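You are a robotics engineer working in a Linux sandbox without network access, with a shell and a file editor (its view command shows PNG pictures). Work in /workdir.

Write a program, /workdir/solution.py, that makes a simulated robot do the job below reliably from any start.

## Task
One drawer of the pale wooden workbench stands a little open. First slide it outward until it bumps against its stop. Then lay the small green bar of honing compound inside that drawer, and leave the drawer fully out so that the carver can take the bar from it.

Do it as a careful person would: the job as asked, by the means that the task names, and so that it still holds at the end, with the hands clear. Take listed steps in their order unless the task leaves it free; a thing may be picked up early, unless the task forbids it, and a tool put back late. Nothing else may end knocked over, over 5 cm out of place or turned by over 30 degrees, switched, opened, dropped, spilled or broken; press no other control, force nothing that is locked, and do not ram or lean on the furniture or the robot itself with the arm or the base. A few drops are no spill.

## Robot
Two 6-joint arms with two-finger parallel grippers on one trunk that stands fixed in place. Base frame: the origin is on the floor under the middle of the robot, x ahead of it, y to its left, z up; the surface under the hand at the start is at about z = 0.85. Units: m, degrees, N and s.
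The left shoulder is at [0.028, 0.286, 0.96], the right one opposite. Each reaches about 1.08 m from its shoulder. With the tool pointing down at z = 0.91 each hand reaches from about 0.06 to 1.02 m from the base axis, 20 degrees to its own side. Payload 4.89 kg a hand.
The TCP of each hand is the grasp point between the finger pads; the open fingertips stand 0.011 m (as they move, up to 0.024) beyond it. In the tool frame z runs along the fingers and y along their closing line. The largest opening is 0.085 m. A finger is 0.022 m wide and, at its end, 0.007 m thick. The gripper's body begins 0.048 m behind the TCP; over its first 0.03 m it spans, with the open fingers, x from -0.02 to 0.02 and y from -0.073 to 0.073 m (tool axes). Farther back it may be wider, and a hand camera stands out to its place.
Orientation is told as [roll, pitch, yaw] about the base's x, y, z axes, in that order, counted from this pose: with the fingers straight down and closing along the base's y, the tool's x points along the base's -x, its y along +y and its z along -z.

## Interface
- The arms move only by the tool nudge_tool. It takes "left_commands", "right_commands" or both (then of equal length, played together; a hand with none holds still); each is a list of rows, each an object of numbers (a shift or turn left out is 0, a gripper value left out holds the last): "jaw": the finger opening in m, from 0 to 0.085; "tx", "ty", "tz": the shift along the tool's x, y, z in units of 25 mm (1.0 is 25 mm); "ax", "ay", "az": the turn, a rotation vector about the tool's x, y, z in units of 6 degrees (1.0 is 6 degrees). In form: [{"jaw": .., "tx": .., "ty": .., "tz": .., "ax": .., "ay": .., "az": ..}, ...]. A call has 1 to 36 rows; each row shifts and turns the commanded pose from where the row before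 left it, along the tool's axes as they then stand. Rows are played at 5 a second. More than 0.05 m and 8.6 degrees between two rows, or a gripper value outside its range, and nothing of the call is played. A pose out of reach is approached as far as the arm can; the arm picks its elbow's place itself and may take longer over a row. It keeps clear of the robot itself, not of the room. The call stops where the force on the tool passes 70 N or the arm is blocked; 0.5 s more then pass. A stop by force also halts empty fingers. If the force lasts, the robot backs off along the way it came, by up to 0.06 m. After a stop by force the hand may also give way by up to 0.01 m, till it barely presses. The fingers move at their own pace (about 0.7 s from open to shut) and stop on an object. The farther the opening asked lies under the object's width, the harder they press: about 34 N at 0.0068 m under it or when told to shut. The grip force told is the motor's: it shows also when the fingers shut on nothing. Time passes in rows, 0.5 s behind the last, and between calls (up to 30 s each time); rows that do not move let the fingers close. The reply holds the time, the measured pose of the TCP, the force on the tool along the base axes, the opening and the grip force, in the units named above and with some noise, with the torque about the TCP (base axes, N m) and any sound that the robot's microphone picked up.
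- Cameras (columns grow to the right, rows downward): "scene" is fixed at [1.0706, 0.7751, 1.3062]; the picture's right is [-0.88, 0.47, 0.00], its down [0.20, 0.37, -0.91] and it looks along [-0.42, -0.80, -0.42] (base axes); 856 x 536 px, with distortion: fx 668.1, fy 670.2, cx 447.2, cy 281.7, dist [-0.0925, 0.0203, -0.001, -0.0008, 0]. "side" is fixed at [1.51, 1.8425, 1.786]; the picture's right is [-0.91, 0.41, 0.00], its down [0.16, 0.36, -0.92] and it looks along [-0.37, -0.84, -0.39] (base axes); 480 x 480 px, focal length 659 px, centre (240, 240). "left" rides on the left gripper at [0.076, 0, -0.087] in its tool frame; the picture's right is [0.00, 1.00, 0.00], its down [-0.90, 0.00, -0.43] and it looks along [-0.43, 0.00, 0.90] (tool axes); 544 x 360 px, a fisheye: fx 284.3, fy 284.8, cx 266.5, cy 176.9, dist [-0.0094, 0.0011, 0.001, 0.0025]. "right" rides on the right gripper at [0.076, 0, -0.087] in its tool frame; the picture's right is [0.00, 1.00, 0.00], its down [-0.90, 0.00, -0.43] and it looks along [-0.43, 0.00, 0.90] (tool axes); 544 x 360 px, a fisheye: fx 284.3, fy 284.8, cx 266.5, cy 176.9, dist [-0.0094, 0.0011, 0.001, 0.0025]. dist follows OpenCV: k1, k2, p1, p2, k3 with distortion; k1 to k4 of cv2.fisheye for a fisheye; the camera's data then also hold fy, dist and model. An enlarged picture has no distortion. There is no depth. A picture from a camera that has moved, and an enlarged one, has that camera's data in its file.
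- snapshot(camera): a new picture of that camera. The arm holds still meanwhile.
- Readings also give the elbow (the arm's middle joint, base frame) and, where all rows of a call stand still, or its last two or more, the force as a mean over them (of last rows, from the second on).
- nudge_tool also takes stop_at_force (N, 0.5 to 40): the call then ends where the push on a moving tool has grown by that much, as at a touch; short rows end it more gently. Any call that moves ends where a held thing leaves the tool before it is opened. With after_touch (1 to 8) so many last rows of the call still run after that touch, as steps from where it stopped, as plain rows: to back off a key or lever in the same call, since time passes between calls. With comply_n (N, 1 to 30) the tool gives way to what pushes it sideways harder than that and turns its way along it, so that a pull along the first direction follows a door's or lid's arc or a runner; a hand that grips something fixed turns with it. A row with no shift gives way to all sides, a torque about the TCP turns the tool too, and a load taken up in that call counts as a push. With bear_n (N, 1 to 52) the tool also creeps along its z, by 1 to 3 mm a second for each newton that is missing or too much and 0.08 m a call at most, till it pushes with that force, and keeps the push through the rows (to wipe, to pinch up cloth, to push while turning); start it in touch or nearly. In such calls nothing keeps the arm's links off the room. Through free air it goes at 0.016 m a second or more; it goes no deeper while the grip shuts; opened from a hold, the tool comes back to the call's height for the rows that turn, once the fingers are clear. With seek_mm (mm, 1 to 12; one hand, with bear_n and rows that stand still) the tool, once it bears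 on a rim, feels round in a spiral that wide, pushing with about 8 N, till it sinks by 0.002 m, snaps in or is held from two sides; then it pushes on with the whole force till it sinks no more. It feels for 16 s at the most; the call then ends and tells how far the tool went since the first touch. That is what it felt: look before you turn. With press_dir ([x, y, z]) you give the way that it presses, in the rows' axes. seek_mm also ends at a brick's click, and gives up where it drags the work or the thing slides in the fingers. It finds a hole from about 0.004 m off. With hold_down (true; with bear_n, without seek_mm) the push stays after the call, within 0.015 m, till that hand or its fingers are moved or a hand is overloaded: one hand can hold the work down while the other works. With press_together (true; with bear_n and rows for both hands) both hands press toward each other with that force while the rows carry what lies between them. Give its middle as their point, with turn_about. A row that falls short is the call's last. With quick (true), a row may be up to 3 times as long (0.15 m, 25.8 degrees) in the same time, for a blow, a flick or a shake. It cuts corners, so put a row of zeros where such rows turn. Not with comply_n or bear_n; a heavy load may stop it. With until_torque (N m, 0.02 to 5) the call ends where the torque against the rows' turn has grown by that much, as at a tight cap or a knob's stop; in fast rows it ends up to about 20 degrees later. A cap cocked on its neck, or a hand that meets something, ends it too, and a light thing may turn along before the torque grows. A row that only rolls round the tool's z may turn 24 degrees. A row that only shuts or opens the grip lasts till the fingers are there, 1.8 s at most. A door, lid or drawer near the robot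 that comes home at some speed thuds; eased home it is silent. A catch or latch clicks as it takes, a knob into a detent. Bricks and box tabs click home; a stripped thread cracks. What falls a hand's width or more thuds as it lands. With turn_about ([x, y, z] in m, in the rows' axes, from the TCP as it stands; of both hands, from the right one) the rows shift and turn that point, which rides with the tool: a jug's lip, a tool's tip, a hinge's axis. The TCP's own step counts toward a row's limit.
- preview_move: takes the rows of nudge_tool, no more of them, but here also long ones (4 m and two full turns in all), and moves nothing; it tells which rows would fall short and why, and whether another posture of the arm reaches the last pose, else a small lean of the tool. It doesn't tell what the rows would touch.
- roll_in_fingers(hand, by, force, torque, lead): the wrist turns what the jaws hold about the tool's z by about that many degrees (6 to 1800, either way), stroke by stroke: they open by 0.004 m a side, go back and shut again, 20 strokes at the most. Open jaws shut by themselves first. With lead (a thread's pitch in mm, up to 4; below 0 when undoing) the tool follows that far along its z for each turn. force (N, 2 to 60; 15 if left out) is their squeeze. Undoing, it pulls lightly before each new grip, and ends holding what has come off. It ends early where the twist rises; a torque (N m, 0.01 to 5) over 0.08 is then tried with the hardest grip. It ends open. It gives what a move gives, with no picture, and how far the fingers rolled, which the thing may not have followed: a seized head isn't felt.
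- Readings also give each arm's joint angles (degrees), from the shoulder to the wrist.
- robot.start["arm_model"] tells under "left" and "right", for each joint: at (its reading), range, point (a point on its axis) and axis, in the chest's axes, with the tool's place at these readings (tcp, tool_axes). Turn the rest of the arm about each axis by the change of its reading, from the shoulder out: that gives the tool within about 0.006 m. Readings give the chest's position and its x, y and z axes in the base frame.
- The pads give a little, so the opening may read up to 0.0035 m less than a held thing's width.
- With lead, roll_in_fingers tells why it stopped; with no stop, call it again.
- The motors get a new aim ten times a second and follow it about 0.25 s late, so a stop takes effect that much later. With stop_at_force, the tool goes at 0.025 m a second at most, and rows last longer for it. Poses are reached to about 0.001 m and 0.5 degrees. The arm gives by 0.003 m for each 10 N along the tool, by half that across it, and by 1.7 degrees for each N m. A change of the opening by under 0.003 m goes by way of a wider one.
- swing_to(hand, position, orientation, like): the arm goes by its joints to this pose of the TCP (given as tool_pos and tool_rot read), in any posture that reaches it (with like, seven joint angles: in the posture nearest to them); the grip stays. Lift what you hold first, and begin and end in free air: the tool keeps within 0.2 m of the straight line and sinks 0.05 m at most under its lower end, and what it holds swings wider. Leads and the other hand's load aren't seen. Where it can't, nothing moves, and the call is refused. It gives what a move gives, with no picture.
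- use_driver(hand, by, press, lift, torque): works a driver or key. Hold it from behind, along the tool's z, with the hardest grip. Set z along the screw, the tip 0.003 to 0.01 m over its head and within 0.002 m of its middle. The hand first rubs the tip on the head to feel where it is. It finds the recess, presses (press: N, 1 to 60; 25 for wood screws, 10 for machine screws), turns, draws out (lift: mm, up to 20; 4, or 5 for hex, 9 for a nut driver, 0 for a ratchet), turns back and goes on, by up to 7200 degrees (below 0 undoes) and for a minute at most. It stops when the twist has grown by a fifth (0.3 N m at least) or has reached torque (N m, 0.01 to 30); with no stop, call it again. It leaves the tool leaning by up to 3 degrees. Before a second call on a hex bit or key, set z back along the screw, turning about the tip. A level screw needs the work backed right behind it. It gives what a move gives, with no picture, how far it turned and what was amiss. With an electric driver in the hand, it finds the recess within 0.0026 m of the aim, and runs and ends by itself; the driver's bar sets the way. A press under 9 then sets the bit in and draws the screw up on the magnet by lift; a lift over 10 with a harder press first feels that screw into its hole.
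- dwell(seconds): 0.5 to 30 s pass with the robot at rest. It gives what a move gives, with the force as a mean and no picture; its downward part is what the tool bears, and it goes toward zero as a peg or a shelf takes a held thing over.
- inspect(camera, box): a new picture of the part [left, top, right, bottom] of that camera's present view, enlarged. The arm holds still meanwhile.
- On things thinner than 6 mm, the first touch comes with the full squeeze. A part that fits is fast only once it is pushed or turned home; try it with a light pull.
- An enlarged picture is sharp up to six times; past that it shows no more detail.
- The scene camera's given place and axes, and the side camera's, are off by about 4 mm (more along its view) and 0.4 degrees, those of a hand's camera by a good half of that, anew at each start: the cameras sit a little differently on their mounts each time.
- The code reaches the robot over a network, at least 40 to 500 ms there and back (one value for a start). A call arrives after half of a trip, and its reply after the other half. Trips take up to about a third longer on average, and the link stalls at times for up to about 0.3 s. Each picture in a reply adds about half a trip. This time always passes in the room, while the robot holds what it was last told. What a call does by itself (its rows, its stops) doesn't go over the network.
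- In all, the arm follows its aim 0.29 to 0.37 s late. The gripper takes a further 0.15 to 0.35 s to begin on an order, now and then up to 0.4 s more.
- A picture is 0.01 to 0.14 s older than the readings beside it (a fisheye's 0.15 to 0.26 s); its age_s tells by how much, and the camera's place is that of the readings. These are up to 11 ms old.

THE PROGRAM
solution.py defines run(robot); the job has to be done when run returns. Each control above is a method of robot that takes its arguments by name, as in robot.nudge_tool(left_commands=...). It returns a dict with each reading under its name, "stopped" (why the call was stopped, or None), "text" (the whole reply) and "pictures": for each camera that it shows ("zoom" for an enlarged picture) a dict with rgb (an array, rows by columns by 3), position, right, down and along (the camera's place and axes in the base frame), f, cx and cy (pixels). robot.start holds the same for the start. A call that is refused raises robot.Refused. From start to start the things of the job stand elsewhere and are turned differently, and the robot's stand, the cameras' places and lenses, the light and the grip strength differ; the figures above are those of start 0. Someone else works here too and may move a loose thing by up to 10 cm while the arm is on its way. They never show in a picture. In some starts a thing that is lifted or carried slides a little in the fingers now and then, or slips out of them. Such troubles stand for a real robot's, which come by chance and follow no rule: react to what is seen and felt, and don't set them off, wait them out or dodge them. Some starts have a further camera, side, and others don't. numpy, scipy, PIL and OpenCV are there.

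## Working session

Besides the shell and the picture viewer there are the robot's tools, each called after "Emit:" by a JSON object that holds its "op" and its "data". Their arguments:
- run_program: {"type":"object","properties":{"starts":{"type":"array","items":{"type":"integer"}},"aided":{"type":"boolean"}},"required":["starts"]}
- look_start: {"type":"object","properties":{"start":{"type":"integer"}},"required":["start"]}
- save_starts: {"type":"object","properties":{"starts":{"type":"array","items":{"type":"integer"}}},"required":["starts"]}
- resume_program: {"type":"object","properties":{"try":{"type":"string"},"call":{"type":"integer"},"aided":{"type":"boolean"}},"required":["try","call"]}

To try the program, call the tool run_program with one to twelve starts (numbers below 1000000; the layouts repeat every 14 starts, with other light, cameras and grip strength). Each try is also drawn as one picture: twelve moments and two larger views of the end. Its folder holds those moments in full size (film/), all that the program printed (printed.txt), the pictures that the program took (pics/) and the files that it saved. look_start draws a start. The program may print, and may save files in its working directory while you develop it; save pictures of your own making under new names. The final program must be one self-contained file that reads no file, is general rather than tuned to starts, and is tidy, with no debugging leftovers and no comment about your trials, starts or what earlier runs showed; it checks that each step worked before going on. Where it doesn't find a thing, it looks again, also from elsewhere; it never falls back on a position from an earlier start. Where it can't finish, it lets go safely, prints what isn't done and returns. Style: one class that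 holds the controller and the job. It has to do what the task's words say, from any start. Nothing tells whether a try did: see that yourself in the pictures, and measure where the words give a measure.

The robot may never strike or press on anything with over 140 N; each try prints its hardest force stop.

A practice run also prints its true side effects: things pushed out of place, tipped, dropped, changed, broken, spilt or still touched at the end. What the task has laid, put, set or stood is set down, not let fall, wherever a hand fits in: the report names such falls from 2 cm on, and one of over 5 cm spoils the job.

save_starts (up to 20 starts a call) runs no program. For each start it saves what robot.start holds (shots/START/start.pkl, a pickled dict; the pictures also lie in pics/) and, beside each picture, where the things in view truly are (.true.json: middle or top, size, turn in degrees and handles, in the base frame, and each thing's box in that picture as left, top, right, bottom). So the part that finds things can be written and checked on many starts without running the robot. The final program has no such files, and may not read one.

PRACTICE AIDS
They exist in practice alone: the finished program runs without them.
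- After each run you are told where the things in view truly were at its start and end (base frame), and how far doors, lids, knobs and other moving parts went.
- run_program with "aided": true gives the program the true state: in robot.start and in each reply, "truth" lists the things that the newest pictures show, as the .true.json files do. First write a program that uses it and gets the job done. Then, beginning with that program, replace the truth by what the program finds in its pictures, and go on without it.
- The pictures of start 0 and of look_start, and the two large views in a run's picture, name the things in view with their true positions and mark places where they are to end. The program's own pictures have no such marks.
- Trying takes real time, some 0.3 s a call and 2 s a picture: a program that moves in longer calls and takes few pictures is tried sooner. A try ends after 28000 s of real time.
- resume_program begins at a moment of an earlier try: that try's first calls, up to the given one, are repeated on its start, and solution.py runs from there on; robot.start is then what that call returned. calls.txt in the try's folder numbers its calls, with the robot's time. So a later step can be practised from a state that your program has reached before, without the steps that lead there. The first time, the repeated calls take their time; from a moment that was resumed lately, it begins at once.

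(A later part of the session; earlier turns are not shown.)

```bash
cd /workdir; ls; ls dev; wc -l dev/core.py; cat dev/core.py | sed -n 1,420p
```

```text
dev
pics
runs
shots
solution.py
start0
a.png
b.png
base.py
cl.py
cl2.py
cl3.py
cl3.txt
col.py
core.py
dbg.py
e1.py
e2.py
e3.py
e4.py
e5.py
ed.py
ev.py
fault.py
fault2.py
fault3.py
g1.py
g2.py
g3.py
g4.py
grip.png
hand.png
m2.py
mock.py
mont.py
scene0.png
scene1.png
scene2.png
show.py
sl.py
t1.py
t2.py
tr.py
x1.py
x2.py
x3.py
905 dev/core.py
"""Pull the ajar workbench drawer out to its stop, then lay the honing bar in it.

A pose is [x, y, z, roll, pitch, yaw] of a TCP in the base frame (m, degrees).
Bench coordinates are (along its front edge, outward with the drawer, up).
"""
import itertools

import cv2
import numpy as np
from scipy.optimize import least_squares
from scipy.spatial.transform import Rotation

HANDS = ("left", "right")
OTHER = {"left": "right", "right": "left"}
UP = np.array([0.0, 0.0, 1.0])
FINGERS_DOWN = np.diag([-1.0, 1.0, -1.0])

# The robot.
ROW_TIME = 0.2
MAX_ROWS = 36
FULL_JAW = 0.085
CAMERA_IN_TOOL = np.array([0.076, 0.0, -0.087])
STRETCH = (0.24, 0.809)  # usable distances from the shoulder to the wrist
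MAX_TWIST = 150.0  # usable turn of the last joint
BEAM = np.array([0.16, 0.55])  # how far the trunk's cross beam stands out, ahead and to each side
HAND_BALLS = np.array([  # x, y, z, radius in the tool frame: knuckles, body, camera, plug
    [0, 0.05, -0.06, 0.024], [0, -0.05, -0.06, 0.024], [0, 0, -0.1, 0.042],
    [0, 0, -0.145, 0.045], [0, 0, -0.195, 0.05], [0, 0, -0.255, 0.06],
    [0.082, 0, -0.1, 0.02], [-0.04, 0, -0.09, 0.025]])

# Sizes of the furniture and of the bar; where they stand is found in the pictures.
BENCH_TOP = 0.85
BENCH_DEPTH = 0.61
SLAB = 0.05  # thickness of the bench top
SHELF = ((0.05, 0.36), (0.10, 0.42), (0.16, 0.47), (0.24, 0.52))  # from the wall, over the top
BOARD = 0.018  # thickness of the drawer's front board
DRAWER_DEPTH = 0.105  # from the top of that board down to the drawer's floor
DRAWER_WALL = 0.03
CLUTTER_HEIGHT = 0.08
BAR = np.array([0.09, 0.03, 0.022])

TRAVEL_HEIGHT = BENCH_TOP + 0.15
LOOK_HEIGHT = BENCH_TOP + 0.28
STANDOFF = 0.04  # the last stretch before a grip is made by feel
CARRY_HEIGHT = 0.035  # of the bar over the ground; from there it is lowered by feel


class DrawerJob:
    """The controller of both arms, and the job done with them."""

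    def __init__(self, robot):
        self.robot = robot
        self.readings = robot.start
        self.arms = {hand: self.arm_sizes(hand) for hand in HANDS}
        self.axes = np.eye(3)  # the bench's axes, as rows
        self.edge = None  # outward coordinate of the bench's front edge
        self.front = None  # outward coordinate of the drawer's outer face
        self.ends = None  # along coordinates of the front board's ends
        self.rim = BENCH_TOP - SLAB  # height of the front board's top
        self.stop = None  # where the outer face stands with the drawer as far out as it goes
        self.clutter = np.zeros((0, 3))  # bench coordinates of spots that other things take up
        self.load = None  # hand that holds the bar, and the bar's foot seen from its TCP
        self.laid = False

    # ------------------------------------------------------------------ geometry

    @staticmethod
    def frames(poses):
        """Tool axes, as columns, for one pose or an array of poses."""
        angles = np.asarray(poses, float)[..., 3:]
        return Rotation.from_euler("xyz", angles, degrees=True).as_matrix() @ FINGERS_DOWN

    @staticmethod
    def shifted(pose, shift):
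        return pose + np.r_[shift, 0.0, 0.0, 0.0]

    @staticmethod
    def heading(vector):
        return np.degrees(np.arctan2(vector[1], vector[0]))

    @staticmethod
    def direction(degrees):
        angle = np.radians(degrees)
        return np.stack([np.cos(angle), np.sin(angle), 0 * angle], -1)

    @staticmethod
    def wrapped(degrees, period=360.0):
        return (degrees + period / 2) % period - period / 2

    @staticmethod
    def finger_length(jaw):
        """How far the fingertips stand beyond the TCP at this opening."""
        return 0.024 - 0.013 * np.abs(jaw / FULL_JAW) ** 2.5

    def tip_drop(self, poses, jaw):
        """How far the lowest corner of the fingers lies under the TCP."""
        length = self.finger_length(jaw)
        rise = np.abs(self.frames(poses)[..., 2, :])
        return rise[..., 0] * 0.011 + rise[..., 1] * (jaw / 2 + 0.007) + rise[..., 2] * length

    def to_base(self, along, outward, height):
        return np.stack(np.broadcast_arrays(along, outward, height), -1) @ self.axes

    def bench_pose(self, along, outward, height, pitch):
        """A pose at these bench coordinates, with the hand's camera on the outer side."""
        return np.r_[self.to_base(along, outward, height), 0.0, pitch, self.heading(-self.axes[1])]

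    @property
    def drawer_floor(self):
        return self.rim - DRAWER_DEPTH

    @property
    def drawer_on_trunk(self):
        """Whether the drawer's front has come up against the robot's own cross beam."""
        board = self.to_base(np.linspace(*self.ends, 100), self.front, 0.0)
        return bool((np.abs(board[:, :2]) < BEAM + 0.01).all(1).any())

    def over_bench(self, points, margin=0.0):
        along, outward, _ = np.moveaxis(points @ self.axes.T, -1, 0)
        return ((outward < self.edge - margin) & (outward > self.edge - BENCH_DEPTH + margin)
                & (along > self.ends[0] + margin) & (along < self.ends[1] + 0.35))

    def over_drawer(self, points, margin=0.0):
        along, outward, _ = np.moveaxis(points @ self.axes.T, -1, 0)
        inset = DRAWER_WALL + margin
        return ((outward > self.edge + margin) & (outward < self.front - inset)
                & (along > self.ends[0] + inset) & (along < self.ends[1] - inset))

    # ------------------------------------------------------------------ arm model

    def arm_sizes(self, hand):
        model = self.robot.start["arm_model"][hand]
        point, lateral = np.array(model["point"]), np.array(model["axis"][1])

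        def span(start, end):
            return np.linalg.norm(np.cross(end - start, lateral))

        return {"base": point[0] + self.robot.start["chest position"],
                "upper": span(point[1], point[3]), "fore": span(point[3], point[4]),
                "offset": (point[6] - point[0]) @ lateral,
                "wrist": abs((point[6] - point[5]) @ model["axis"][5]),
                "tool": abs((model["tcp"] - point[5]) @ model["axis"][6])}

    def posture(self, hand, poses):
        """Where the arm's links stand, elbow up, for an array of poses."""
        arm, frames = self.arms[hand], self.frames(poses)
        flange = poses[:, :3] - arm["tool"] * frames[:, :, 2]
        x, y, _ = (flange - arm["base"]).T
        swing = np.arctan2(y, x) - np.arcsin(np.clip(arm["offset"] / np.hypot(x, y), -1, 1))
        lateral = self.direction(np.degrees(swing) + 90)
        ahead = np.cross(frames[:, :, 2], lateral)
        ahead /= np.linalg.norm(ahead, axis=1, keepdims=True)
        bend = flange - arm["wrist"] * ahead
        wrist = bend - arm["offset"] * lateral
        stretch = np.linalg.norm(wrist - arm["base"], axis=1, keepdims=True)
        line = (wrist - arm["base"]) / stretch
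        foot = (arm["upper"] ** 2 - arm["fore"] ** 2 + stretch ** 2) / (2 * stretch)
        rise = np.sqrt(np.maximum(arm["upper"] ** 2 - foot ** 2, 0))
        elbow = arm["base"] + foot * line + rise * np.cross(line, lateral)
        twist = np.degrees(np.arccos(np.clip(-np.sum(ahead * frames[:, :, 0], 1), -1, 1)))
        cap = wrist - 0.025 * np.sign(arm["offset"]) * lateral
        links = [bend, (bend + flange) / 2, cap, *np.linspace(wrist, elbow, 6)]
        reached = (stretch[:, 0] > STRETCH[0]) & (stretch[:, 0] < STRETCH[1]) & (twist < MAX_TWIST)
        return {"reached": reached, "stretch": stretch[:, 0], "twist": twist,
                "links": np.stack(links, 1)}

    def reaches(self, hand, poses):
        return bool(self.posture(hand, np.atleast_2d(poses))["reached"].all())

    def balls(self, hand, poses, jaw):
        """Centres and radii of balls that cover the hand and the arm at each pose."""
        fingers = [[0, side * (jaw / 2 + out), z, radius] for side in (-1, 1)
                   for out, z, radius in ((0.002, -0.008, 0.011), (0.01, -0.035, 0.016))]
        parts = np.vstack([HAND_BALLS, fingers])
        centres = poses[:, None, :3] + parts[:, :3] @ self.frames(poses).transpose(0, 2, 1)
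        links = self.posture(hand, poses)["links"]
        return np.hstack([centres, links]), np.r_[parts[:, 3], np.full(links.shape[1], 0.055)]

    def obstacles(self, margin):
        """Lower and upper corners of boxes in bench coordinates, widened by a margin."""
        (near, far), wall, big = self.ends, self.edge - BENCH_DEPTH, 5.0
        low = self.drawer_floor - 0.03
        boxes = [[near - 0.12, wall, 0, big, self.edge, BENCH_TOP],
                 [-big, -big, 0, big, wall, big],
                 [near, wall, low, far, self.front, self.drawer_floor],
                 [near, self.front - DRAWER_WALL, low, far, self.front, self.rim],
                 [near, wall, low, near + DRAWER_WALL, self.front, self.rim],
                 [far - DRAWER_WALL, wall, low, far, self.front, self.rim]]
        boxes += [[near + 0.1, wall, BENCH_TOP + height, big, wall + depth, big]
                  for depth, height in SHELF]
        boxes = np.vstack([boxes, np.hstack([self.clutter, self.clutter + CLUTTER_HEIGHT * UP])])
        grow = np.array([margin, margin, 0.0])
        return boxes[:, :3] - grow, boxes[:, 3:] + grow

    def is_free(self, hand, waypoints, jaw, margin):
        """Whether the arm reaches all along this path and stays off the room and the parked arm."""
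        poses = np.vstack([np.linspace(a, b, 2 + int(np.linalg.norm((b - a)[:3]) / 0.03))
                           for a, b in zip(waypoints, waypoints[1:])])
        if not self.reaches(hand, poses):
            return False
        centres, radii = self.balls(hand, poses, jaw)
        parked, sizes = self.balls(OTHER[hand], self.rest_pose(OTHER[hand])[None], FULL_JAW)
        if (np.linalg.norm(centres[:, :, None] - parked, axis=-1) < radii[:, None] + sizes + 0.04).any():
            return False
        centres = (centres @ self.axes.T)[:, :, None]
        low, high = self.obstacles(margin)
        gaps = np.linalg.norm(centres - np.clip(centres, low, high), axis=-1)
        return bool((gaps > radii[:, None] + 0.002).all())

    def drawn_in(self, hand, pose):
        """The pose, moved level toward the arm's shoulder as far as the reach asks."""
        inward = self.direction(self.heading(self.arms[hand]["base"] - pose[:3]))
        for _ in range(60):
            if self.posture(hand, pose[None])["stretch"][0] < STRETCH[1] - 0.004:
                break
            pose = self.shifted(pose, 0.005 * inward)
        return pose

    def nearer_hand(self, point):
        return min(HANDS, key=lambda hand: np.linalg.norm((self.arms[hand]["base"] - point)[:2]))

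    # ------------------------------------------------------------------ motion

    def pose(self, hand):
        return np.r_[self.readings[hand + "_tool_pos"], self.readings[hand + "_tool_rot"]]

    def width(self, hand):
        return self.readings[hand + "_grip_width"]

    def play(self, hand, rows, **options):
        """Play the rows; return why they were stopped, or None."""
        for first in range(0, len(rows), MAX_ROWS):
            commands = {hand + "_commands": rows[first:first + MAX_ROWS]}
            self.readings = self.robot.nudge_tool(**commands, **options)
            if self.readings["stopped"]:
                return self.readings["stopped"]
        return None

    def rows_through(self, hand, waypoints, speed, eased):
        """Rows that take the hand in straight lines through the waypoints."""
        corners = np.array([self.pose(hand), *waypoints])
        legs = np.abs(np.diff(corners, axis=0))
        steps = np.maximum(np.linalg.norm(legs[:, :3], axis=1) / (speed * ROW_TIME), legs[:, 3:].sum(1) / 8)
        marks = np.r_[0.0, np.cumsum(steps)]
        share = np.linspace(0, 1, int(1.5 * marks[-1]) + 3 if eased else int(marks[-1]) + 2)
        if eased:
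            share = share * share * (3 - 2 * share)
        poses = np.transpose([np.interp(share * marks[-1], marks, column) for column in corners.T])
        frames = self.frames(poses)
        rows = []
        for i, frame in enumerate(frames[:-1]):
            shift = (poses[i + 1] - poses[i])[:3] @ frame / 0.025
            turn = Rotation.from_matrix(frame.T @ frames[i + 1]).as_rotvec(degrees=True) / 6
            rows.append(dict(zip(("tx", "ty", "tz", "ax", "ay", "az"), map(float, [*shift, *turn]))))
        return rows

    def move(self, hand, target, speed=0.2, via=()):
        """Go through free air; fail if the hand doesn't get there."""
        for waypoints in ([*via, target], [target]):
            stopped = self.play(hand, self.rows_through(hand, waypoints, speed, eased=True))
            if stopped:
                raise RuntimeError(stopped)
            miss = np.abs(self.pose(hand) - target)
            if miss[:3].max() < 0.004 and miss[3:].max() < 2:
                return
        raise RuntimeError(f"the {hand} hand fell short of its aim")

    def feel(self, hand, target, force, speed=0.015):
        """Go straight and slowly until the hand meets this force; tell whether it did."""
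        rows = self.rows_through(hand, [target], speed, eased=False)
        return self.play(hand, rows, stop_at_force=force) is not None

    def set_jaw(self, hand, jaw):
        if abs(self.width(hand) - jaw) > 0.004:
            self.play(hand, [{"jaw": float(jaw)}, {}, {}])

    def rise(self, hand):
        """Lift the hand clear of what lies on the bench."""
        for height in (BENCH_TOP + 0.05, TRAVEL_HEIGHT):
            pose = self.pose(hand)
            if pose[2] < height - 0.025:
                self.move(hand, self.drawn_in(hand, self.shifted(pose, (height - pose[2]) * UP)))

    def rest_pose(self, hand):
        """Drawn in and under the wall shelf; swung aside unless the wall is on that side."""
        base = self.arms[hand]["base"]
        side = np.sign(base[1])
        roomy = self.edge is not None and side * self.axes[1, 1] > -0.3
        swing = 35.0 * side if roomy else 0.0
        place = (base + 0.34 * self.direction(swing)
                 + self.arms[hand]["offset"] * self.direction(swing + 90))
        return np.r_[place[:2], TRAVEL_HEIGHT, 0.0, 0.0, swing]

    def park(self, hand):
        rest = self.rest_pose(hand)
        if np.abs(self.pose(hand) - rest)[:3].max() > 0.01:
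            self.rise(hand)
            self.move(hand, rest)

    def travel(self, hand, target):
        """Bring the empty hand to a pose over the work, with the other hand out of the way."""
        self.park(OTHER[hand])
        if np.linalg.norm((target - self.pose(hand))[:2]) > 0.04:
            self.rise(hand)
            if target[2] < TRAVEL_HEIGHT - 0.08:
                self.move(hand, self.drawn_in(hand, np.r_[target[:2], TRAVEL_HEIGHT, target[3:]]))
        halfway = (self.pose(hand) + target) / 2
        if not self.reaches(hand, halfway):
            self.move(hand, self.drawn_in(hand, halfway))
        self.move(hand, target)

    # ------------------------------------------------------------------ pictures

    def snapshot(self, camera):
        """A new picture; that of a hand's camera also tells the hand's pose and opening."""
        picture = self.robot.snapshot(camera=camera)["pictures"][camera]
        if camera in HANDS:
            return {**picture, "pose": self.pose(camera), "jaw": self.width(camera)}
        return picture

    def look_down(self, hand, along, outward, pitch):
        """A picture from the hand's camera, held over these bench coordinates."""
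        pose = self.bench_pose(along, outward, LOOK_HEIGHT, pitch)
        self.travel(hand, self.drawn_in(hand, self.shifted(pose, -self.frames(pose) @ CAMERA_IN_TOOL)))
        return self.snapshot(hand)

    @staticmethod
    def rays(picture, pixels):
        """Unit directions in the base frame of the rays through these pixels."""
        lens = np.array([[picture["f"], 0, picture["cx"]],
                         [0, picture.get("fy", picture["f"]), picture["cy"]], [0, 0, 1.0]])
        undistort = (cv2.fisheye if picture.get("model") == "fisheye" else cv2).undistortPoints
        flat = undistort(np.asarray(pixels, float).reshape(-1, 1, 2), lens,
                         np.asarray(picture.get("dist", np.zeros(5)), float))[:, 0]
        rays = flat[:, :1] * picture["right"] + flat[:, 1:] * picture["down"] + picture["along"]
        return rays / np.linalg.norm(rays, axis=1, keepdims=True)

    @staticmethod
    def colours_at(picture, points):
        """What a hand's picture shows at a grid of points: RGB from 0 to 1, black if out of view."""
        view = np.array([picture["right"], picture["down"], picture["along"]])
        x, y, z = np.moveaxis((points - picture["position"]) @ view.T, -1, 0)
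        radius = np.hypot(x, y) + 1e-9
        angle = np.arctan2(radius, z)
        scale = angle * np.polyval([*picture["dist"][::-1], 1.0], angle ** 2) / radius
        columns = np.where(angle < 1.2, picture["cx"] + picture["f"] * scale * x, -9.0)
        rows = picture["cy"] + picture["fy"] * scale * y
        rgb = cv2.GaussianBlur(picture["rgb"].astype(np.float32) / 255, (0, 0), 0.7)
        return cv2.remap(rgb, columns.astype(np.float32), rows.astype(np.float32), cv2.INTER_LINEAR)

    @staticmethod
    def hsv(rgb):
        return cv2.split(cv2.cvtColor(rgb, cv2.COLOR_RGB2HSV))

    def wood_edges(self, picture):
        """Straight edges where wood ends over the red floor in a hand's picture, taken to lie
        at the height of the rim: the outward direction and the two ends of each, longest first."""
        cell = 0.002
        offsets = np.arange(-0.6, 0.6, cell)
        centre = np.r_[picture["position"][:2], self.rim]
        grid = centre + np.stack([*np.meshgrid(offsets, offsets), np.zeros((offsets.size,) * 2)], -1)
        hue, saturation, value = self.hsv(self.colours_at(picture, grid))
        wood = (hue > 18) & (hue < 60) & (saturation > 0.08) & (value > 0.4 * np.percentile(value, 90))
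        floor = ((hue <= 18) | (hue > 340)) & (saturation > 0.2)
        hidden = self.hidden_by_hand(picture, grid)
        soft = cv2.GaussianBlur(wood.astype(np.float32), (0, 0), 1.5)
        row, column = np.nonzero(cv2.Canny((255 * soft).astype(np.uint8), 80, 160) * ~hidden)
        slope = -np.stack([cv2.Sobel(soft, -1, 1, 0), cv2.Sobel(soft, -1, 0, 1)], -1)[row, column]
        slope /= np.linalg.norm(slope, axis=1, keepdims=True) + 1e-9
        beyond = np.clip(np.c_[column, row] + 4 * slope, 0, offsets.size - 1).round().astype(int)
        on_floor = floor[beyond[:, 1], beyond[:, 0]]
        points = np.c_[offsets[column], offsets[row]]
        normals = self.direction(np.arange(0.0, 360.0))[:, :2]
        facing, distance = slope @ normals.T > 0.85, points @ normals.T
        unused, edges, bins = np.ones(len(points), bool), [], np.arange(-0.5, 0.5, 0.006)
        for _ in range(4):
            votes = np.array([np.histogram(distance[unused & on_floor & facing[:, i], i], bins)[0]
                              for i in range(len(normals))])
            best, step = np.unravel_index(votes.argmax(), votes.shape)
            if votes.max() * cell < 0.08:
                break
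            normal, offset = normals[best], bins[step] + 0.003
            for band in (0.006, 0.004, 0.004):
                member = unused & facing[:, best] & (np.abs(points @ normal - offset) < band)
                middle = points[member].mean(0)
                fitted = np.linalg.svd(points[member] - middle, full_matrices=False)[2][1]
                normal = fitted * np.sign(fitted @ normal)
                offset = middle @ normal
            unused &= ~(facing[:, best] & (np.abs(points @ normal - offset) < 0.012))
            outward = np.r_[normal, 0.0]
            along = np.cross(outward, UP)
            spread = np.sort(points[member] @ along[:2])
            run = max(np.split(spread, np.nonzero(np.diff(spread) > 0.1)[0] + 1), key=len)
            ends = centre + offset * outward + np.outer(run[[0, -1]], along)
            edges.append((on_floor[member].sum(), outward, ends))
        return [edge[1:] for edge in sorted(edges, key=lambda edge: -edge[0])]

    @staticmethod
    def seen_from_above(picture, outward, ends):
        """Whether the camera is over the wood: only then is the edge that it sees a top edge."""
        return (ends[0] - picture["position"]) @ outward > 0

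    def gap_edge(self, picture):
        """Outward coordinate of the bench's edge, where the darker gap behind the drawer's
        front board begins; None if there is no such gap."""
        along = np.linspace(self.ends[0] + 0.1, self.ends[1] - 0.1, 120)
        outward = np.arange(self.front - 0.14, self.front - 0.035, 0.001)
        rgb = self.colours_at(picture, self.to_base(along[:, None], outward, BENCH_TOP))
        brightness = np.log(rgb.mean(-1) + 0.01)
        fall = np.median(brightness[:, :-6] - brightness[:, 6:], 0)
        if fall.max() < 0.15:
            return None
        first = np.argmax(fall > 0.5 * fall.max())
        return outward[3 + first + fall[first:first + 5].argmax()]

    def hidden_by_hand(self, picture, points):
        """Which points a hand's own fingers and body hide from its camera."""
        pose, half = picture["pose"], picture["jaw"] / 2
        frame = self.frames(pose)
        camera, local = (picture["position"] - pose[:3]) @ frame, (points - pose[:3]) @ frame
```

```bash
cd /workdir; sed -n 420,960p dev/core.py
```

```text
        camera, local = (picture["position"] - pose[:3]) @ frame, (points - pose[:3]) @ frame
        hidden = np.zeros(points.shape[:-1], bool)
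        for x in np.linspace(-0.02, 0.02, 9):
            share = (camera[0] - x) / np.maximum(camera[0] - local[..., 0], 1e-6)
            _, y, z = np.moveaxis(camera + share[..., None] * (local - camera), -1, 0)
            y, tip = np.abs(y), self.finger_length(2 * half) + 0.005
            finger = (abs(x) < 0.012) & (z < tip) & (y > half - 0.004) & (y < half + 0.016)
            linkage = (z < tip - 0.036) & (y > half - 0.008 + 0.6 * (z + 0.02)) & (y < 0.085)
            hidden |= (share < 1) & (finger | linkage | ((z < -0.044) & (y < 0.085)))
        return hidden

    def note_clutter(self, picture):
        """Update the spots on the bench and in the drawer that other things take up."""
        cell = 0.005
        along, outward, height = self.axes @ picture["position"]
        offsets = np.arange(-0.45, 0.45, cell)
        for level, inside in ((BENCH_TOP, self.over_bench), (self.drawer_floor, self.over_drawer)):
            grid = self.to_base(along + offsets[:, None], outward + offsets, level)
            rgb = self.colours_at(picture, grid)
            seen = inside(grid, 0.015) & rgb.any(-1) & ~self.hidden_by_hand(picture, grid)
            seen &= np.hypot(offsets[:, None], offsets) < 2 * (height - level)
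            seen &= cv2.dilate(self.bar_colour(rgb), np.ones((3, 3), np.uint8)) == 0
            if level < BENCH_TOP:
                share = (height - BENCH_TOP) / (height - level)
                seen &= outward + share * offsets > self.edge + 0.005
            seen = cv2.erode(seen.astype(np.uint8), np.ones((3, 3), np.uint8)) > 0
            if seen.sum() < 200:
                continue
            tone = np.log(cv2.blur(rgb, (3, 3)) + 0.01)
            red, green, blue = np.moveaxis(tone - np.median(tone[seen], 0), -1, 0)
            dark, cold, olive = green < -1.0, blue - red > 0.28, 0.8 * green - red > 0.11
            other = (seen & (dark | cold | olive)).astype(np.uint8)
            other = cv2.morphologyEx(other, cv2.MORPH_OPEN, np.ones((3, 3), np.uint8)) > 0
            index = np.round((self.clutter[:, :2] - [along, outward] - offsets[0]) / cell).astype(int)
            index = np.clip(index, 0, offsets.size - 1)
            renewed = seen[index[:, 0], index[:, 1]] & (np.abs(self.clutter[:, 2] - level) < 0.02)
            found = grid[::2, ::2][other[::2, ::2]] @ self.axes.T
            self.clutter = np.vstack([self.clutter[~renewed], found])

    def bar_colour(self, rgb):
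        hue, saturation, value = self.hsv(rgb)
        return ((hue > 70) & (hue < 165) & (saturation > 0.22) & (value > 0.07)).astype(np.uint8)

    def fit_bar(self, picture, rays, level):
        """Fit the bar, lying at this level, to the rays of an outline: foot, heading and misfit."""
        camera, view = picture["position"], rays.mean(0) / np.linalg.norm(rays.mean(0))
        distance = (level + BAR[2] / 2 - camera[2]) / view[2]
        guess = camera + distance * view
        across = np.linalg.svd(view[None])[2][1:]
        sides = self.direction(np.arange(0.0, 360.0, 10.0))[:, :2] @ across
        outline = (rays @ sides.T / (rays @ view)[:, None]).max(0)
        box = np.array(list(itertools.product((-0.5, 0.5), (-0.5, 0.5), (0, 1)))) * (BAR - [0.002, 0.002, 0])

        def misfit(guess):
            corners = Rotation.from_euler("z", guess[2]).apply(box) + [*guess[:2], level] - camera
            return distance * ((corners @ sides.T / (corners @ view)[:, None]).max(0) - outline)

        fit = min((least_squares(misfit, [*guess[:2], turn], x_scale=[0.01, 0.01, 0.3], max_nfev=25)
                   for turn in np.arange(4) * np.pi / 4), key=lambda fit: fit.cost)
        return {"foot": np.r_[fit.x[:2], level], "heading": np.degrees(fit.x[2]),
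                "misfit": np.sqrt(np.mean(fit.fun ** 2))}

    def bar_in(self, picture, tolerance=0.012):
        """The bar as this picture shows it, on the bench or in the drawer; None if it doesn't."""
        rgb = cv2.GaussianBlur(picture["rgb"].astype(np.float32) / 255, (0, 0), 0.8)
        mask = cv2.morphologyEx(self.bar_colour(rgb), cv2.MORPH_OPEN, np.ones((3, 3), np.uint8))
        outlines = cv2.findContours(mask, cv2.RETR_EXTERNAL, cv2.CHAIN_APPROX_NONE)[0]
        fits = []
        for outline in sorted(outlines, key=cv2.contourArea, reverse=True)[:6]:
            rays = self.rays(picture, outline)
            view = rays.mean(0)
            if cv2.contourArea(outline) < 30 or view[2] > -0.1:
                continue
            for level, inside in ((BENCH_TOP, self.over_bench), (self.drawer_floor, self.over_drawer)):
                place = picture["position"] + view * (level + BAR[2] / 2 - picture["position"][2]) / view[2]
                if inside(place, -0.015):
                    fits.append(self.fit_bar(picture, rays, level))
        return min((fit for fit in fits if fit["misfit"] < tolerance),
                   key=lambda fit: fit["misfit"], default=None)

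    # ------------------------------------------------------------------ the drawer

    def find_drawer(self):
        """Seek the drawer's front from where the hands stand, then from other places."""
        pictures = [self.snapshot(hand) for hand in HANDS]
        for hand in HANDS:
            pose = self.pose(hand)
            self.move(hand, np.r_[pose[:2], min(pose[2], TRAVEL_HEIGHT), pose[3:]])
        for batch in itertools.chain([pictures], self.views_ahead()):
            edges = [(not self.seen_from_above(picture, *edge), rank, edge) for picture in batch
                     for rank, edge in enumerate(self.wood_edges(picture)[:3])]
            if any(self.examine_edge(*edge) for _, _, edge in sorted(edges, key=lambda item: item[:2])):
                return
        raise RuntimeError("no drawer that stands open was found")

    def views_ahead(self):
        for x, y in ((0.55, 0.22), (0.72, 0.1), (0.5, 0.0), (0.8, 0.25)):
            pictures = []
            for hand in HANDS:
                side = np.sign(self.arms[hand]["base"][1])
                self.travel(hand, np.array([x, side * y, TRAVEL_HEIGHT + 0.03, 0.0, 10.0, 0.0]))
                pictures.append(self.snapshot(hand))
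            yield pictures

    def examine_edge(self, outward, ends):
        """Look down on an edge of the wood and tell whether it is the open drawer's front."""
        self.adopt_front(outward, ends)
        for _ in range(6):
            aim = self.to_base(np.mean(self.ends), self.front, self.rim)
            picture = self.look_down(self.nearer_hand(aim), np.mean(self.ends), self.front - 0.1, 12.0)
            found = self.front_in(picture, 0.25)
            if found is None:
                return False
            self.adopt_front(*found)
            if np.linalg.norm(found[1].mean(0) - aim) < 0.03:
                break
        if self.seen_from_above(picture, *found) and self.ends[1] - self.ends[0] > 0.35:
            self.edge = self.gap_edge(picture)
        return self.edge is not None

    def adopt_front(self, outward, ends):
        self.axes = np.array([np.cross(outward, UP), outward, UP])
        self.ends = np.sort(ends @ self.axes[0])
        self.front = ends.mean(0) @ outward

    def front_in(self, picture, tolerance):
        """The longest edge in the picture that lies about where the drawer's front should."""
        for outward, ends in self.wood_edges(picture):
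            if outward @ self.axes[1] > 0.95 and abs(ends.mean(0) @ self.axes[1] - self.front) < tolerance:
                return outward, ends
        return None

    def hook_place(self):
        """A hand, and a place along the front board, from which the whole pull is in reach."""
        middle = np.mean(self.ends)
        first = self.nearer_hand(self.to_base(middle, self.edge + 0.2, 0.0))
        for aside in (0.0, -0.08, 0.08, -0.16, 0.16, -0.24, 0.24):
            for hand in sorted(HANDS, key=lambda hand: hand != first):
                pull = [self.bench_pose(middle + aside, self.edge + out, self.rim, -10.0)
                        for out in np.linspace(0.0, 0.38, 9)]
                if self.reaches(hand, pull):
                    return hand, middle + aside
        raise RuntimeError("the drawer's front is out of reach")

    def hook_pose(self, along, outward, height):
        """The pose that puts the shut fingertips here, the hand leaning away from the bench."""
        pose = self.bench_pose(along, outward, height, -10.0)
        return self.shifted(pose, self.tip_drop(pose, 0.0) * UP + 0.004 * self.axes[1])

    def hook_drawer(self, hand, along):
        """Feel the top of the front board, then sink the shut fingers into the gap behind it."""
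        board = self.front - BOARD / 2
        self.travel(hand, self.hook_pose(along, board, BENCH_TOP + 0.08))
        self.set_jaw(hand, 0.0)
        self.move(hand, self.hook_pose(along, board, self.rim + 0.025))
        if not self.feel(hand, self.hook_pose(along, board, self.rim - 0.02), 3.0):
            raise RuntimeError("the drawer's front board is not where it was seen")
        self.rim = self.pose(hand)[2] - self.tip_drop(self.pose(hand), 0.0)
        gap = max((self.edge + self.front - BOARD) / 2, self.front - BOARD - 0.024)
        for outward in (gap, gap - 0.006, gap + 0.006):
            self.move(hand, self.shifted(self.pose(hand), 0.01 * UP))
            self.move(hand, self.hook_pose(along, outward, self.rim + 0.008))
            if not self.feel(hand, self.hook_pose(along, outward, self.rim - 0.02), 4.0):
                return
        raise RuntimeError("the fingers did not get behind the drawer's front board")

    def pull_drawer(self):
        """Draw the drawer out until it bears on its stop, and see that it came along."""
        hand, along = self.hook_place()
        self.hook_drawer(hand, along)
        outward = self.axes[1]
        for _ in range(8):
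            before = self.pose(hand)
            met = self.feel(hand, self.drawn_in(hand, self.shifted(before, 0.17 * outward)), 16.0, 0.025)
            if met and (self.pose(hand) - before)[:3] @ outward < 0.004:
                break
        else:
            raise RuntimeError("the drawer's stop was not felt")
        self.front = self.pose(hand)[:3] @ outward + 0.011 + BOARD
        self.move(hand, self.shifted(self.pose(hand), -0.012 * outward), 0.05)
        felt = self.front
        self.view_drawer()
        if abs(self.front - felt) > 0.012:
            raise RuntimeError("the drawer did not stay where the fingers left it")
        self.stop = self.front
        obstacle = "the robot's trunk" if self.drawer_on_trunk else "its stop"
        print(f"The drawer came up against {obstacle}, {self.front - self.edge:.3f} m out from the bench.")

    def view_drawer(self):
        """Look down into the drawer; measure where its front stands and what lies in it."""
        hand = self.nearer_hand(self.to_base(np.mean(self.ends), self.front, 0.0))
        for aside in (0.0, -0.1, 0.1, 0.0):
            picture = self.look_down(hand, np.mean(self.ends) + aside, self.front - 0.1, 12.0)
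            found = self.front_in(picture, 0.4)
            if found is None:
                continue
            self.front = max(found[1].mean(0) @ self.axes[1], self.edge)
            if self.seen_from_above(picture, *found):
                self.note_clutter(picture)
                return picture
        raise RuntimeError("the drawer's front is not to be seen")

    # ------------------------------------------------------------------ the bar

    def bar_views(self):
        """Ever new pictures in which to seek the bar, the last ones from over the furniture."""
        for camera in ("scene", *HANDS, "side"):
            if camera in self.robot.start["pictures"]:
                yield self.snapshot(camera)
        yield self.view_drawer()
        for inward, along in itertools.product((0.0, 0.18), np.linspace(*self.ends, 4)[:0:-1]):
            hand = self.nearer_hand(self.to_base(along, self.edge - inward - 0.1, 0.0))
            yield self.look_down(hand, along, self.edge - inward, -5.0)
        for hand in HANDS:
            self.park(hand)
        yield self.snapshot("scene")

    def find_bar(self):
        for picture in self.bar_views():
            bar = self.bar_in(picture)
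            if bar is not None:
                return bar
        raise RuntimeError("the green bar was not found")

    def approach(self, hand, grip):
        """The poses for a last look at the bar and for the start of the felt way down to it."""
        back = -self.frames(grip)[:, 2]
        above = self.shifted(grip, STANDOFF * back)
        return self.drawn_in(hand, self.shifted(above, 0.07 * back)), above

    def plan_grip(self, bar):
        """The hand, the pose with the open fingertips on the ground, and the opening.

        Best is an upright hand, square to the bar and at its middle. For more reach or room
        the hand leans, grips nearer to an end, or comes askew and lets the jaws turn the bar.
        """
        roll, pitch, skew, flip, shift = (values.ravel() for values in np.meshgrid(
            np.arange(-15.0, 16, 5), np.arange(-45.0, 46, 5), np.arange(-45.0, 46, 15),
            (0.0, 180.0), np.linspace(-0.024, 0.024, 5)))
        jaw = 0.064 + 0.021 * np.abs(skew) / 45
        poses = np.c_[bar["foot"] + shift[:, None] * self.direction(bar["heading"]),
                      roll, pitch, self.wrapped(bar["heading"] + skew + flip)]
        poses[:, 2] += self.tip_drop(poses, jaw)
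        poses[:, :2] -= self.frames(poses)[:, :2, 2] * 0.01
        strain = np.abs(pitch) / 25 + (roll / 7) ** 2 + (skew / 18) ** 2 + np.abs(shift) / 0.018
        options = []
        for hand in HANDS:
            posture = self.posture(hand, poses)
            cost = (strain + posture["twist"] / 300 + np.abs(poses[:, 5] - self.pose(hand)[5]) / 200
                    + 2 * np.abs(posture["stretch"] - 0.55))
            options += [(cost[i], hand, i) for i in np.nonzero(posture["reached"])[0]]
        options.sort()
        for margin, count in ((0.025, 300), (0.015, 1000), (0.005, 3000)):
            for _, hand, i in options[:count]:
                if self.is_free(hand, [*self.approach(hand, poses[i]), poses[i]], jaw[i], margin):
                    return hand, poses[i], jaw[i]
        raise RuntimeError("the bar lies where no hand can grip it")

    def line_up(self):
        """Bring an open hand over the bar as its own camera sees it; return the grip and the bar.

        The first look is with an upright hand, to take in what a leaning one would have behind it.
        """
        self.clutter = self.clutter[self.clutter[:, 2] < BENCH_TOP - 0.02]
        bar = self.find_bar()
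        hand, grip, jaw = self.plan_grip(bar)
        view = self.drawn_in(hand, np.r_[grip[:2], TRAVEL_HEIGHT, 0.0, 0.0, grip[5]])
        for _ in range(6):
            self.travel(hand, view)
            self.set_jaw(hand, FULL_JAW)
            looker, picture = hand, self.snapshot(hand)
            self.note_clutter(picture)
            seen = self.bar_in(picture)
            bar = seen or self.find_bar()
            hand, grip, jaw = self.plan_grip(bar)
            view = self.approach(hand, grip)[0]
            change = np.abs(view - self.pose(hand))
            if seen and hand == looker and change[:3].max() < 0.03 and change[3:].max() < 20:
                return hand, grip, jaw, bar
        raise RuntimeError("the hand could not be lined up with the bar")

    def pick_bar(self):
        hand, grip, jaw, bar = self.line_up()
        hover, above = self.approach(hand, grip)
        self.set_jaw(hand, jaw)
        self.move(hand, above, 0.1)
        seen = self.bar_in(self.snapshot(hand))
        if (seen is None or np.linalg.norm(seen["foot"] - bar["foot"]) > 0.01
                or abs(self.wrapped(seen["heading"] - bar["heading"], 180)) > 12):
            raise RuntimeError("the bar no longer lies under the fingers")
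        down = self.frames(grip)[:, 2]
        met = self.feel(hand, self.shifted(grip, 0.012 * down), 3.0)
        ground = self.pose(hand)
        if not met or ground[2] > grip[2] + 0.009:
            self.move(hand, above, 0.1)
            raise RuntimeError("the fingers did not come down beside the bar")
        level = ground[2] - self.tip_drop(ground, jaw)
        lift = max(level + 0.003 + self.tip_drop(ground, BAR[1]) - ground[2], 0.003)
        self.move(hand, self.shifted(ground, lift * down / down[2]), 0.05)
        self.set_jaw(hand, 0.0)
        if not BAR[2] - 0.008 < self.width(hand) < BAR[1] + 0.025:
            self.set_jaw(hand, jaw)
            self.move(hand, above, 0.1)
            raise RuntimeError("the fingers did not shut on the bar")
        pose = self.pose(hand)
        foot = np.r_[bar["foot"][:2], level] - pose[:3]
        self.load = hand, Rotation.from_euler("z", -pose[5], degrees=True).apply(foot)
        self.move(hand, self.shifted(pose, -0.025 * down), 0.05)

    def free_spots(self, into_drawer):
        """Free spots for the bar in the drawer or on the bench, and how ill each one suits."""
        level, inside = (self.drawer_floor, self.over_drawer) if into_drawer else (BENCH_TOP, self.over_bench)
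        along, outward = np.meshgrid(np.arange(*self.ends, 0.025),
                                     np.arange(self.edge - BENCH_DEPTH, self.front, 0.025))
        spots = self.to_base(along.ravel(), outward.ravel(), level)
        others = self.clutter[np.abs(self.clutter[:, 2] - level) < 0.02] @ self.axes
        room = np.linalg.norm(spots[:, None] - others, axis=-1).min(1, initial=0.14)
        holder = self.load[0]
        reach = {hand: np.linalg.norm((spots - self.arms[hand]["base"])[:, :2], axis=1) for hand in HANDS}
        cost = np.linalg.norm((spots - self.pose(holder)[:3])[:, :2], axis=1) - 6 * room
        if into_drawer:
            cost += 3 * np.abs(spots @ self.axes[1] - (self.edge + self.front) / 2)
            cost += 2 * ~inside(spots, 0.12) + 3 * np.maximum(np.abs(reach[holder] - 0.6) - 0.18, 0)
        else:
            cost += 4 * np.maximum(np.minimum(*reach.values()) - 0.81, 0)
        keep = inside(spots, 0.085) & (room > 0.075) & (reach[holder] < 0.95)
        return spots[keep], cost[keep]

    def plan_carry(self, into_drawer):
        """Waypoints to a free spot in the drawer or, nearer to the robot, on the bench; or None.

        The way stays low, over the bench and the drawer. The spot is in view from the second
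        waypoint, and the last one has the bar on the ground.
        """
        hand, foot = self.load
        start = self.pose(hand)
        spots, costs = self.free_spots(into_drawer)
        square = self.heading(self.axes[0])
        yaws = self.wrapped(square + np.arange(0.0, 360.0, 45.0)) if into_drawer else start[5:]
        turns = np.abs(yaws - start[5]) / 600 + np.abs(self.wrapped(yaws - square, 180)) / 300
        options = sorted((cost + turn, i, yaw) for i, cost in enumerate(costs) for turn, yaw in zip(turns, yaws))
        within = into_drawer and self.over_drawer(start[:3]) and start[2] < BENCH_TOP
        for height in (CARRY_HEIGHT, CLUTTER_HEIGHT + CARRY_HEIGHT):
            carry = (self.drawer_floor if within else BENCH_TOP) + height - foot[2]
            lifted = self.drawn_in(hand, np.r_[start[:2], carry, start[3:]])
            for _, i, yaw in options[:250]:
                place = spots[i] - Rotation.from_euler("z", yaw, degrees=True).apply(foot)
                down = np.r_[place, 0.0, start[4], yaw]
                way = [np.r_[down[:2], carry, down[3:]]]
                if into_drawer and not within:
                    brink = self.shifted(way[0], (self.edge - spots[i] @ self.axes[1]) * self.axes[1])
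                    way = [self.drawn_in(hand, self.shifted(brink, out * self.axes[1])) for out in (-0.07, 0.085)]
                path = [lifted, *way, self.shifted(down, CARRY_HEIGHT * UP), down]
                if (self.is_free(hand, path[:-1], BAR[1], 0.025)
                        and self.is_free(hand, [self.shifted(down, 0.15 * UP), down], 0.06, 0.025)):
                    return path
        return None

    def check_grip(self, hand):
        if self.width(hand) < BAR[2] - 0.008:
            raise RuntimeError("the bar slipped out of the fingers")

    def set_down(self, path):
        """Carry the bar along the path, lower it until it bears on the ground, and let go."""
        hand, down = self.load[0], path[-1]
        self.move(hand, path[0], 0.12)
        self.move(hand, path[1], 0.15)
        self.check_grip(hand)
        self.note_clutter(self.snapshot(hand))
        if not self.is_free(hand, path[1:], 0.06, 0.005):
            raise RuntimeError("the spot for the bar is no longer free")
        self.move(hand, path[-2], 0.15, via=path[2:-2])
        met = self.feel(hand, self.shifted(down, -0.02 * UP), 4.0)
        self.check_grip(hand)
        if met and self.pose(hand)[2] > down[2] + 0.004:
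            self.feel(hand, self.shifted(down, -0.005 * UP), 12.0, 0.01)
            self.check_grip(hand)
        if not met or self.pose(hand)[2] > down[2] + 0.025:
            raise RuntimeError("the bar did not come down on the ground")
        self.let_go()

    def let_go(self):
        hand, self.load = self.load[0], None
        self.set_jaw(hand, 0.06)
        self.move(hand, self.drawn_in(hand, self.shifted(self.pose(hand), 0.03 * UP)), 0.08)
        self.rise(hand)

    def stow_bar(self):
        """Lay the bar in the drawer; from an awkward grip, first set it down nearer and grip anew."""
        for regripped in (False, True, True):
            if self.load is None:
                self.pick_bar()
            hand = self.load[0]
            awkward = abs(self.pose(hand)[4]) > 27 or self.width(hand) > BAR[1] + 0.003
            for into_drawer in (False, True) if awkward and not regripped else (True, False):
                path = self.plan_carry(into_drawer)
                if path is not None:
                    break
            else:
                break
            self.set_down(path)
            if into_drawer:
                self.laid = True
                return
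        raise RuntimeError("no free way into the drawer was found")

    # ------------------------------------------------------------------ the job

    def check_result(self):
        """Look whether the drawer is still at its stop and the bar lies in it."""
        bar = self.bar_in(self.view_drawer()) or self.find_bar()
        self.laid = bool(self.over_drawer(bar["foot"]))
        if self.front < self.stop - 0.005:
            self.stop = None
        if not self.laid or self.stop is None:
            raise RuntimeError("the last look shows the job unfinished")

    def attempt(self):
        if self.edge is None:
            self.find_drawer()
        if self.stop is None:
            self.pull_drawer()
        if not self.laid:
            self.stow_bar()
        self.check_result()

    def recover(self):
        """After trouble: note a lost bar, lift the empty hands, and see how the drawer stands."""
        self.readings = self.robot.dwell(seconds=1.0)
        if self.load is not None and self.width(self.load[0]) < BAR[2] - 0.008:
            self.load = None
        for hand in HANDS:
            if self.load is None or hand != self.load[0]:
                self.rise(hand)
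        if self.edge is not None and self.stop is None:
            self.view_drawer()
            if self.front - self.edge < 0.1:
                self.edge = None

    def unload(self):
        """Lower a bar that is still held onto the bench or what else is under it, and let go."""
        if self.load is None:
            return
        hand = self.load[0]
        for pose in (self.plan_carry(into_drawer=False) or [])[:-1]:
            self.move(hand, pose, 0.12)
        pose = self.pose(hand)
        if self.feel(hand, np.r_[pose[:2], self.drawer_floor, pose[3:]], 4.0):
            self.let_go()

    def withdraw(self):
        for hand in HANDS:
            self.park(hand)

    def succeeds(self, step):
        try:
            step()
        except (RuntimeError, self.robot.Refused) as trouble:
            print(f"Trouble: {trouble}.")
            return False
        return True

    def run(self):
        checked = False
        for _ in range(10):
            checked = self.succeeds(self.attempt)
            if checked:
                break
            self.succeeds(self.recover)
        self.succeeds(self.unload)
        self.succeeds(self.withdraw)
        undone = []
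        if self.stop is None:
            undone.append("the drawer is not at its stop")
        elif self.drawer_on_trunk:
            undone.append("the robot's trunk keeps the drawer from its stop")
        if not self.laid:
            undone.append("the bar was not laid in the drawer")
        elif not checked:
            undone.append("the bar was set down in the drawer but not seen there")
        print(f"Not done: {'; '.join(undone)}." if undone
              else "Done: the drawer is fully out and the bar lies in it.")


def run(robot):
    DrawerJob(robot).run()
```

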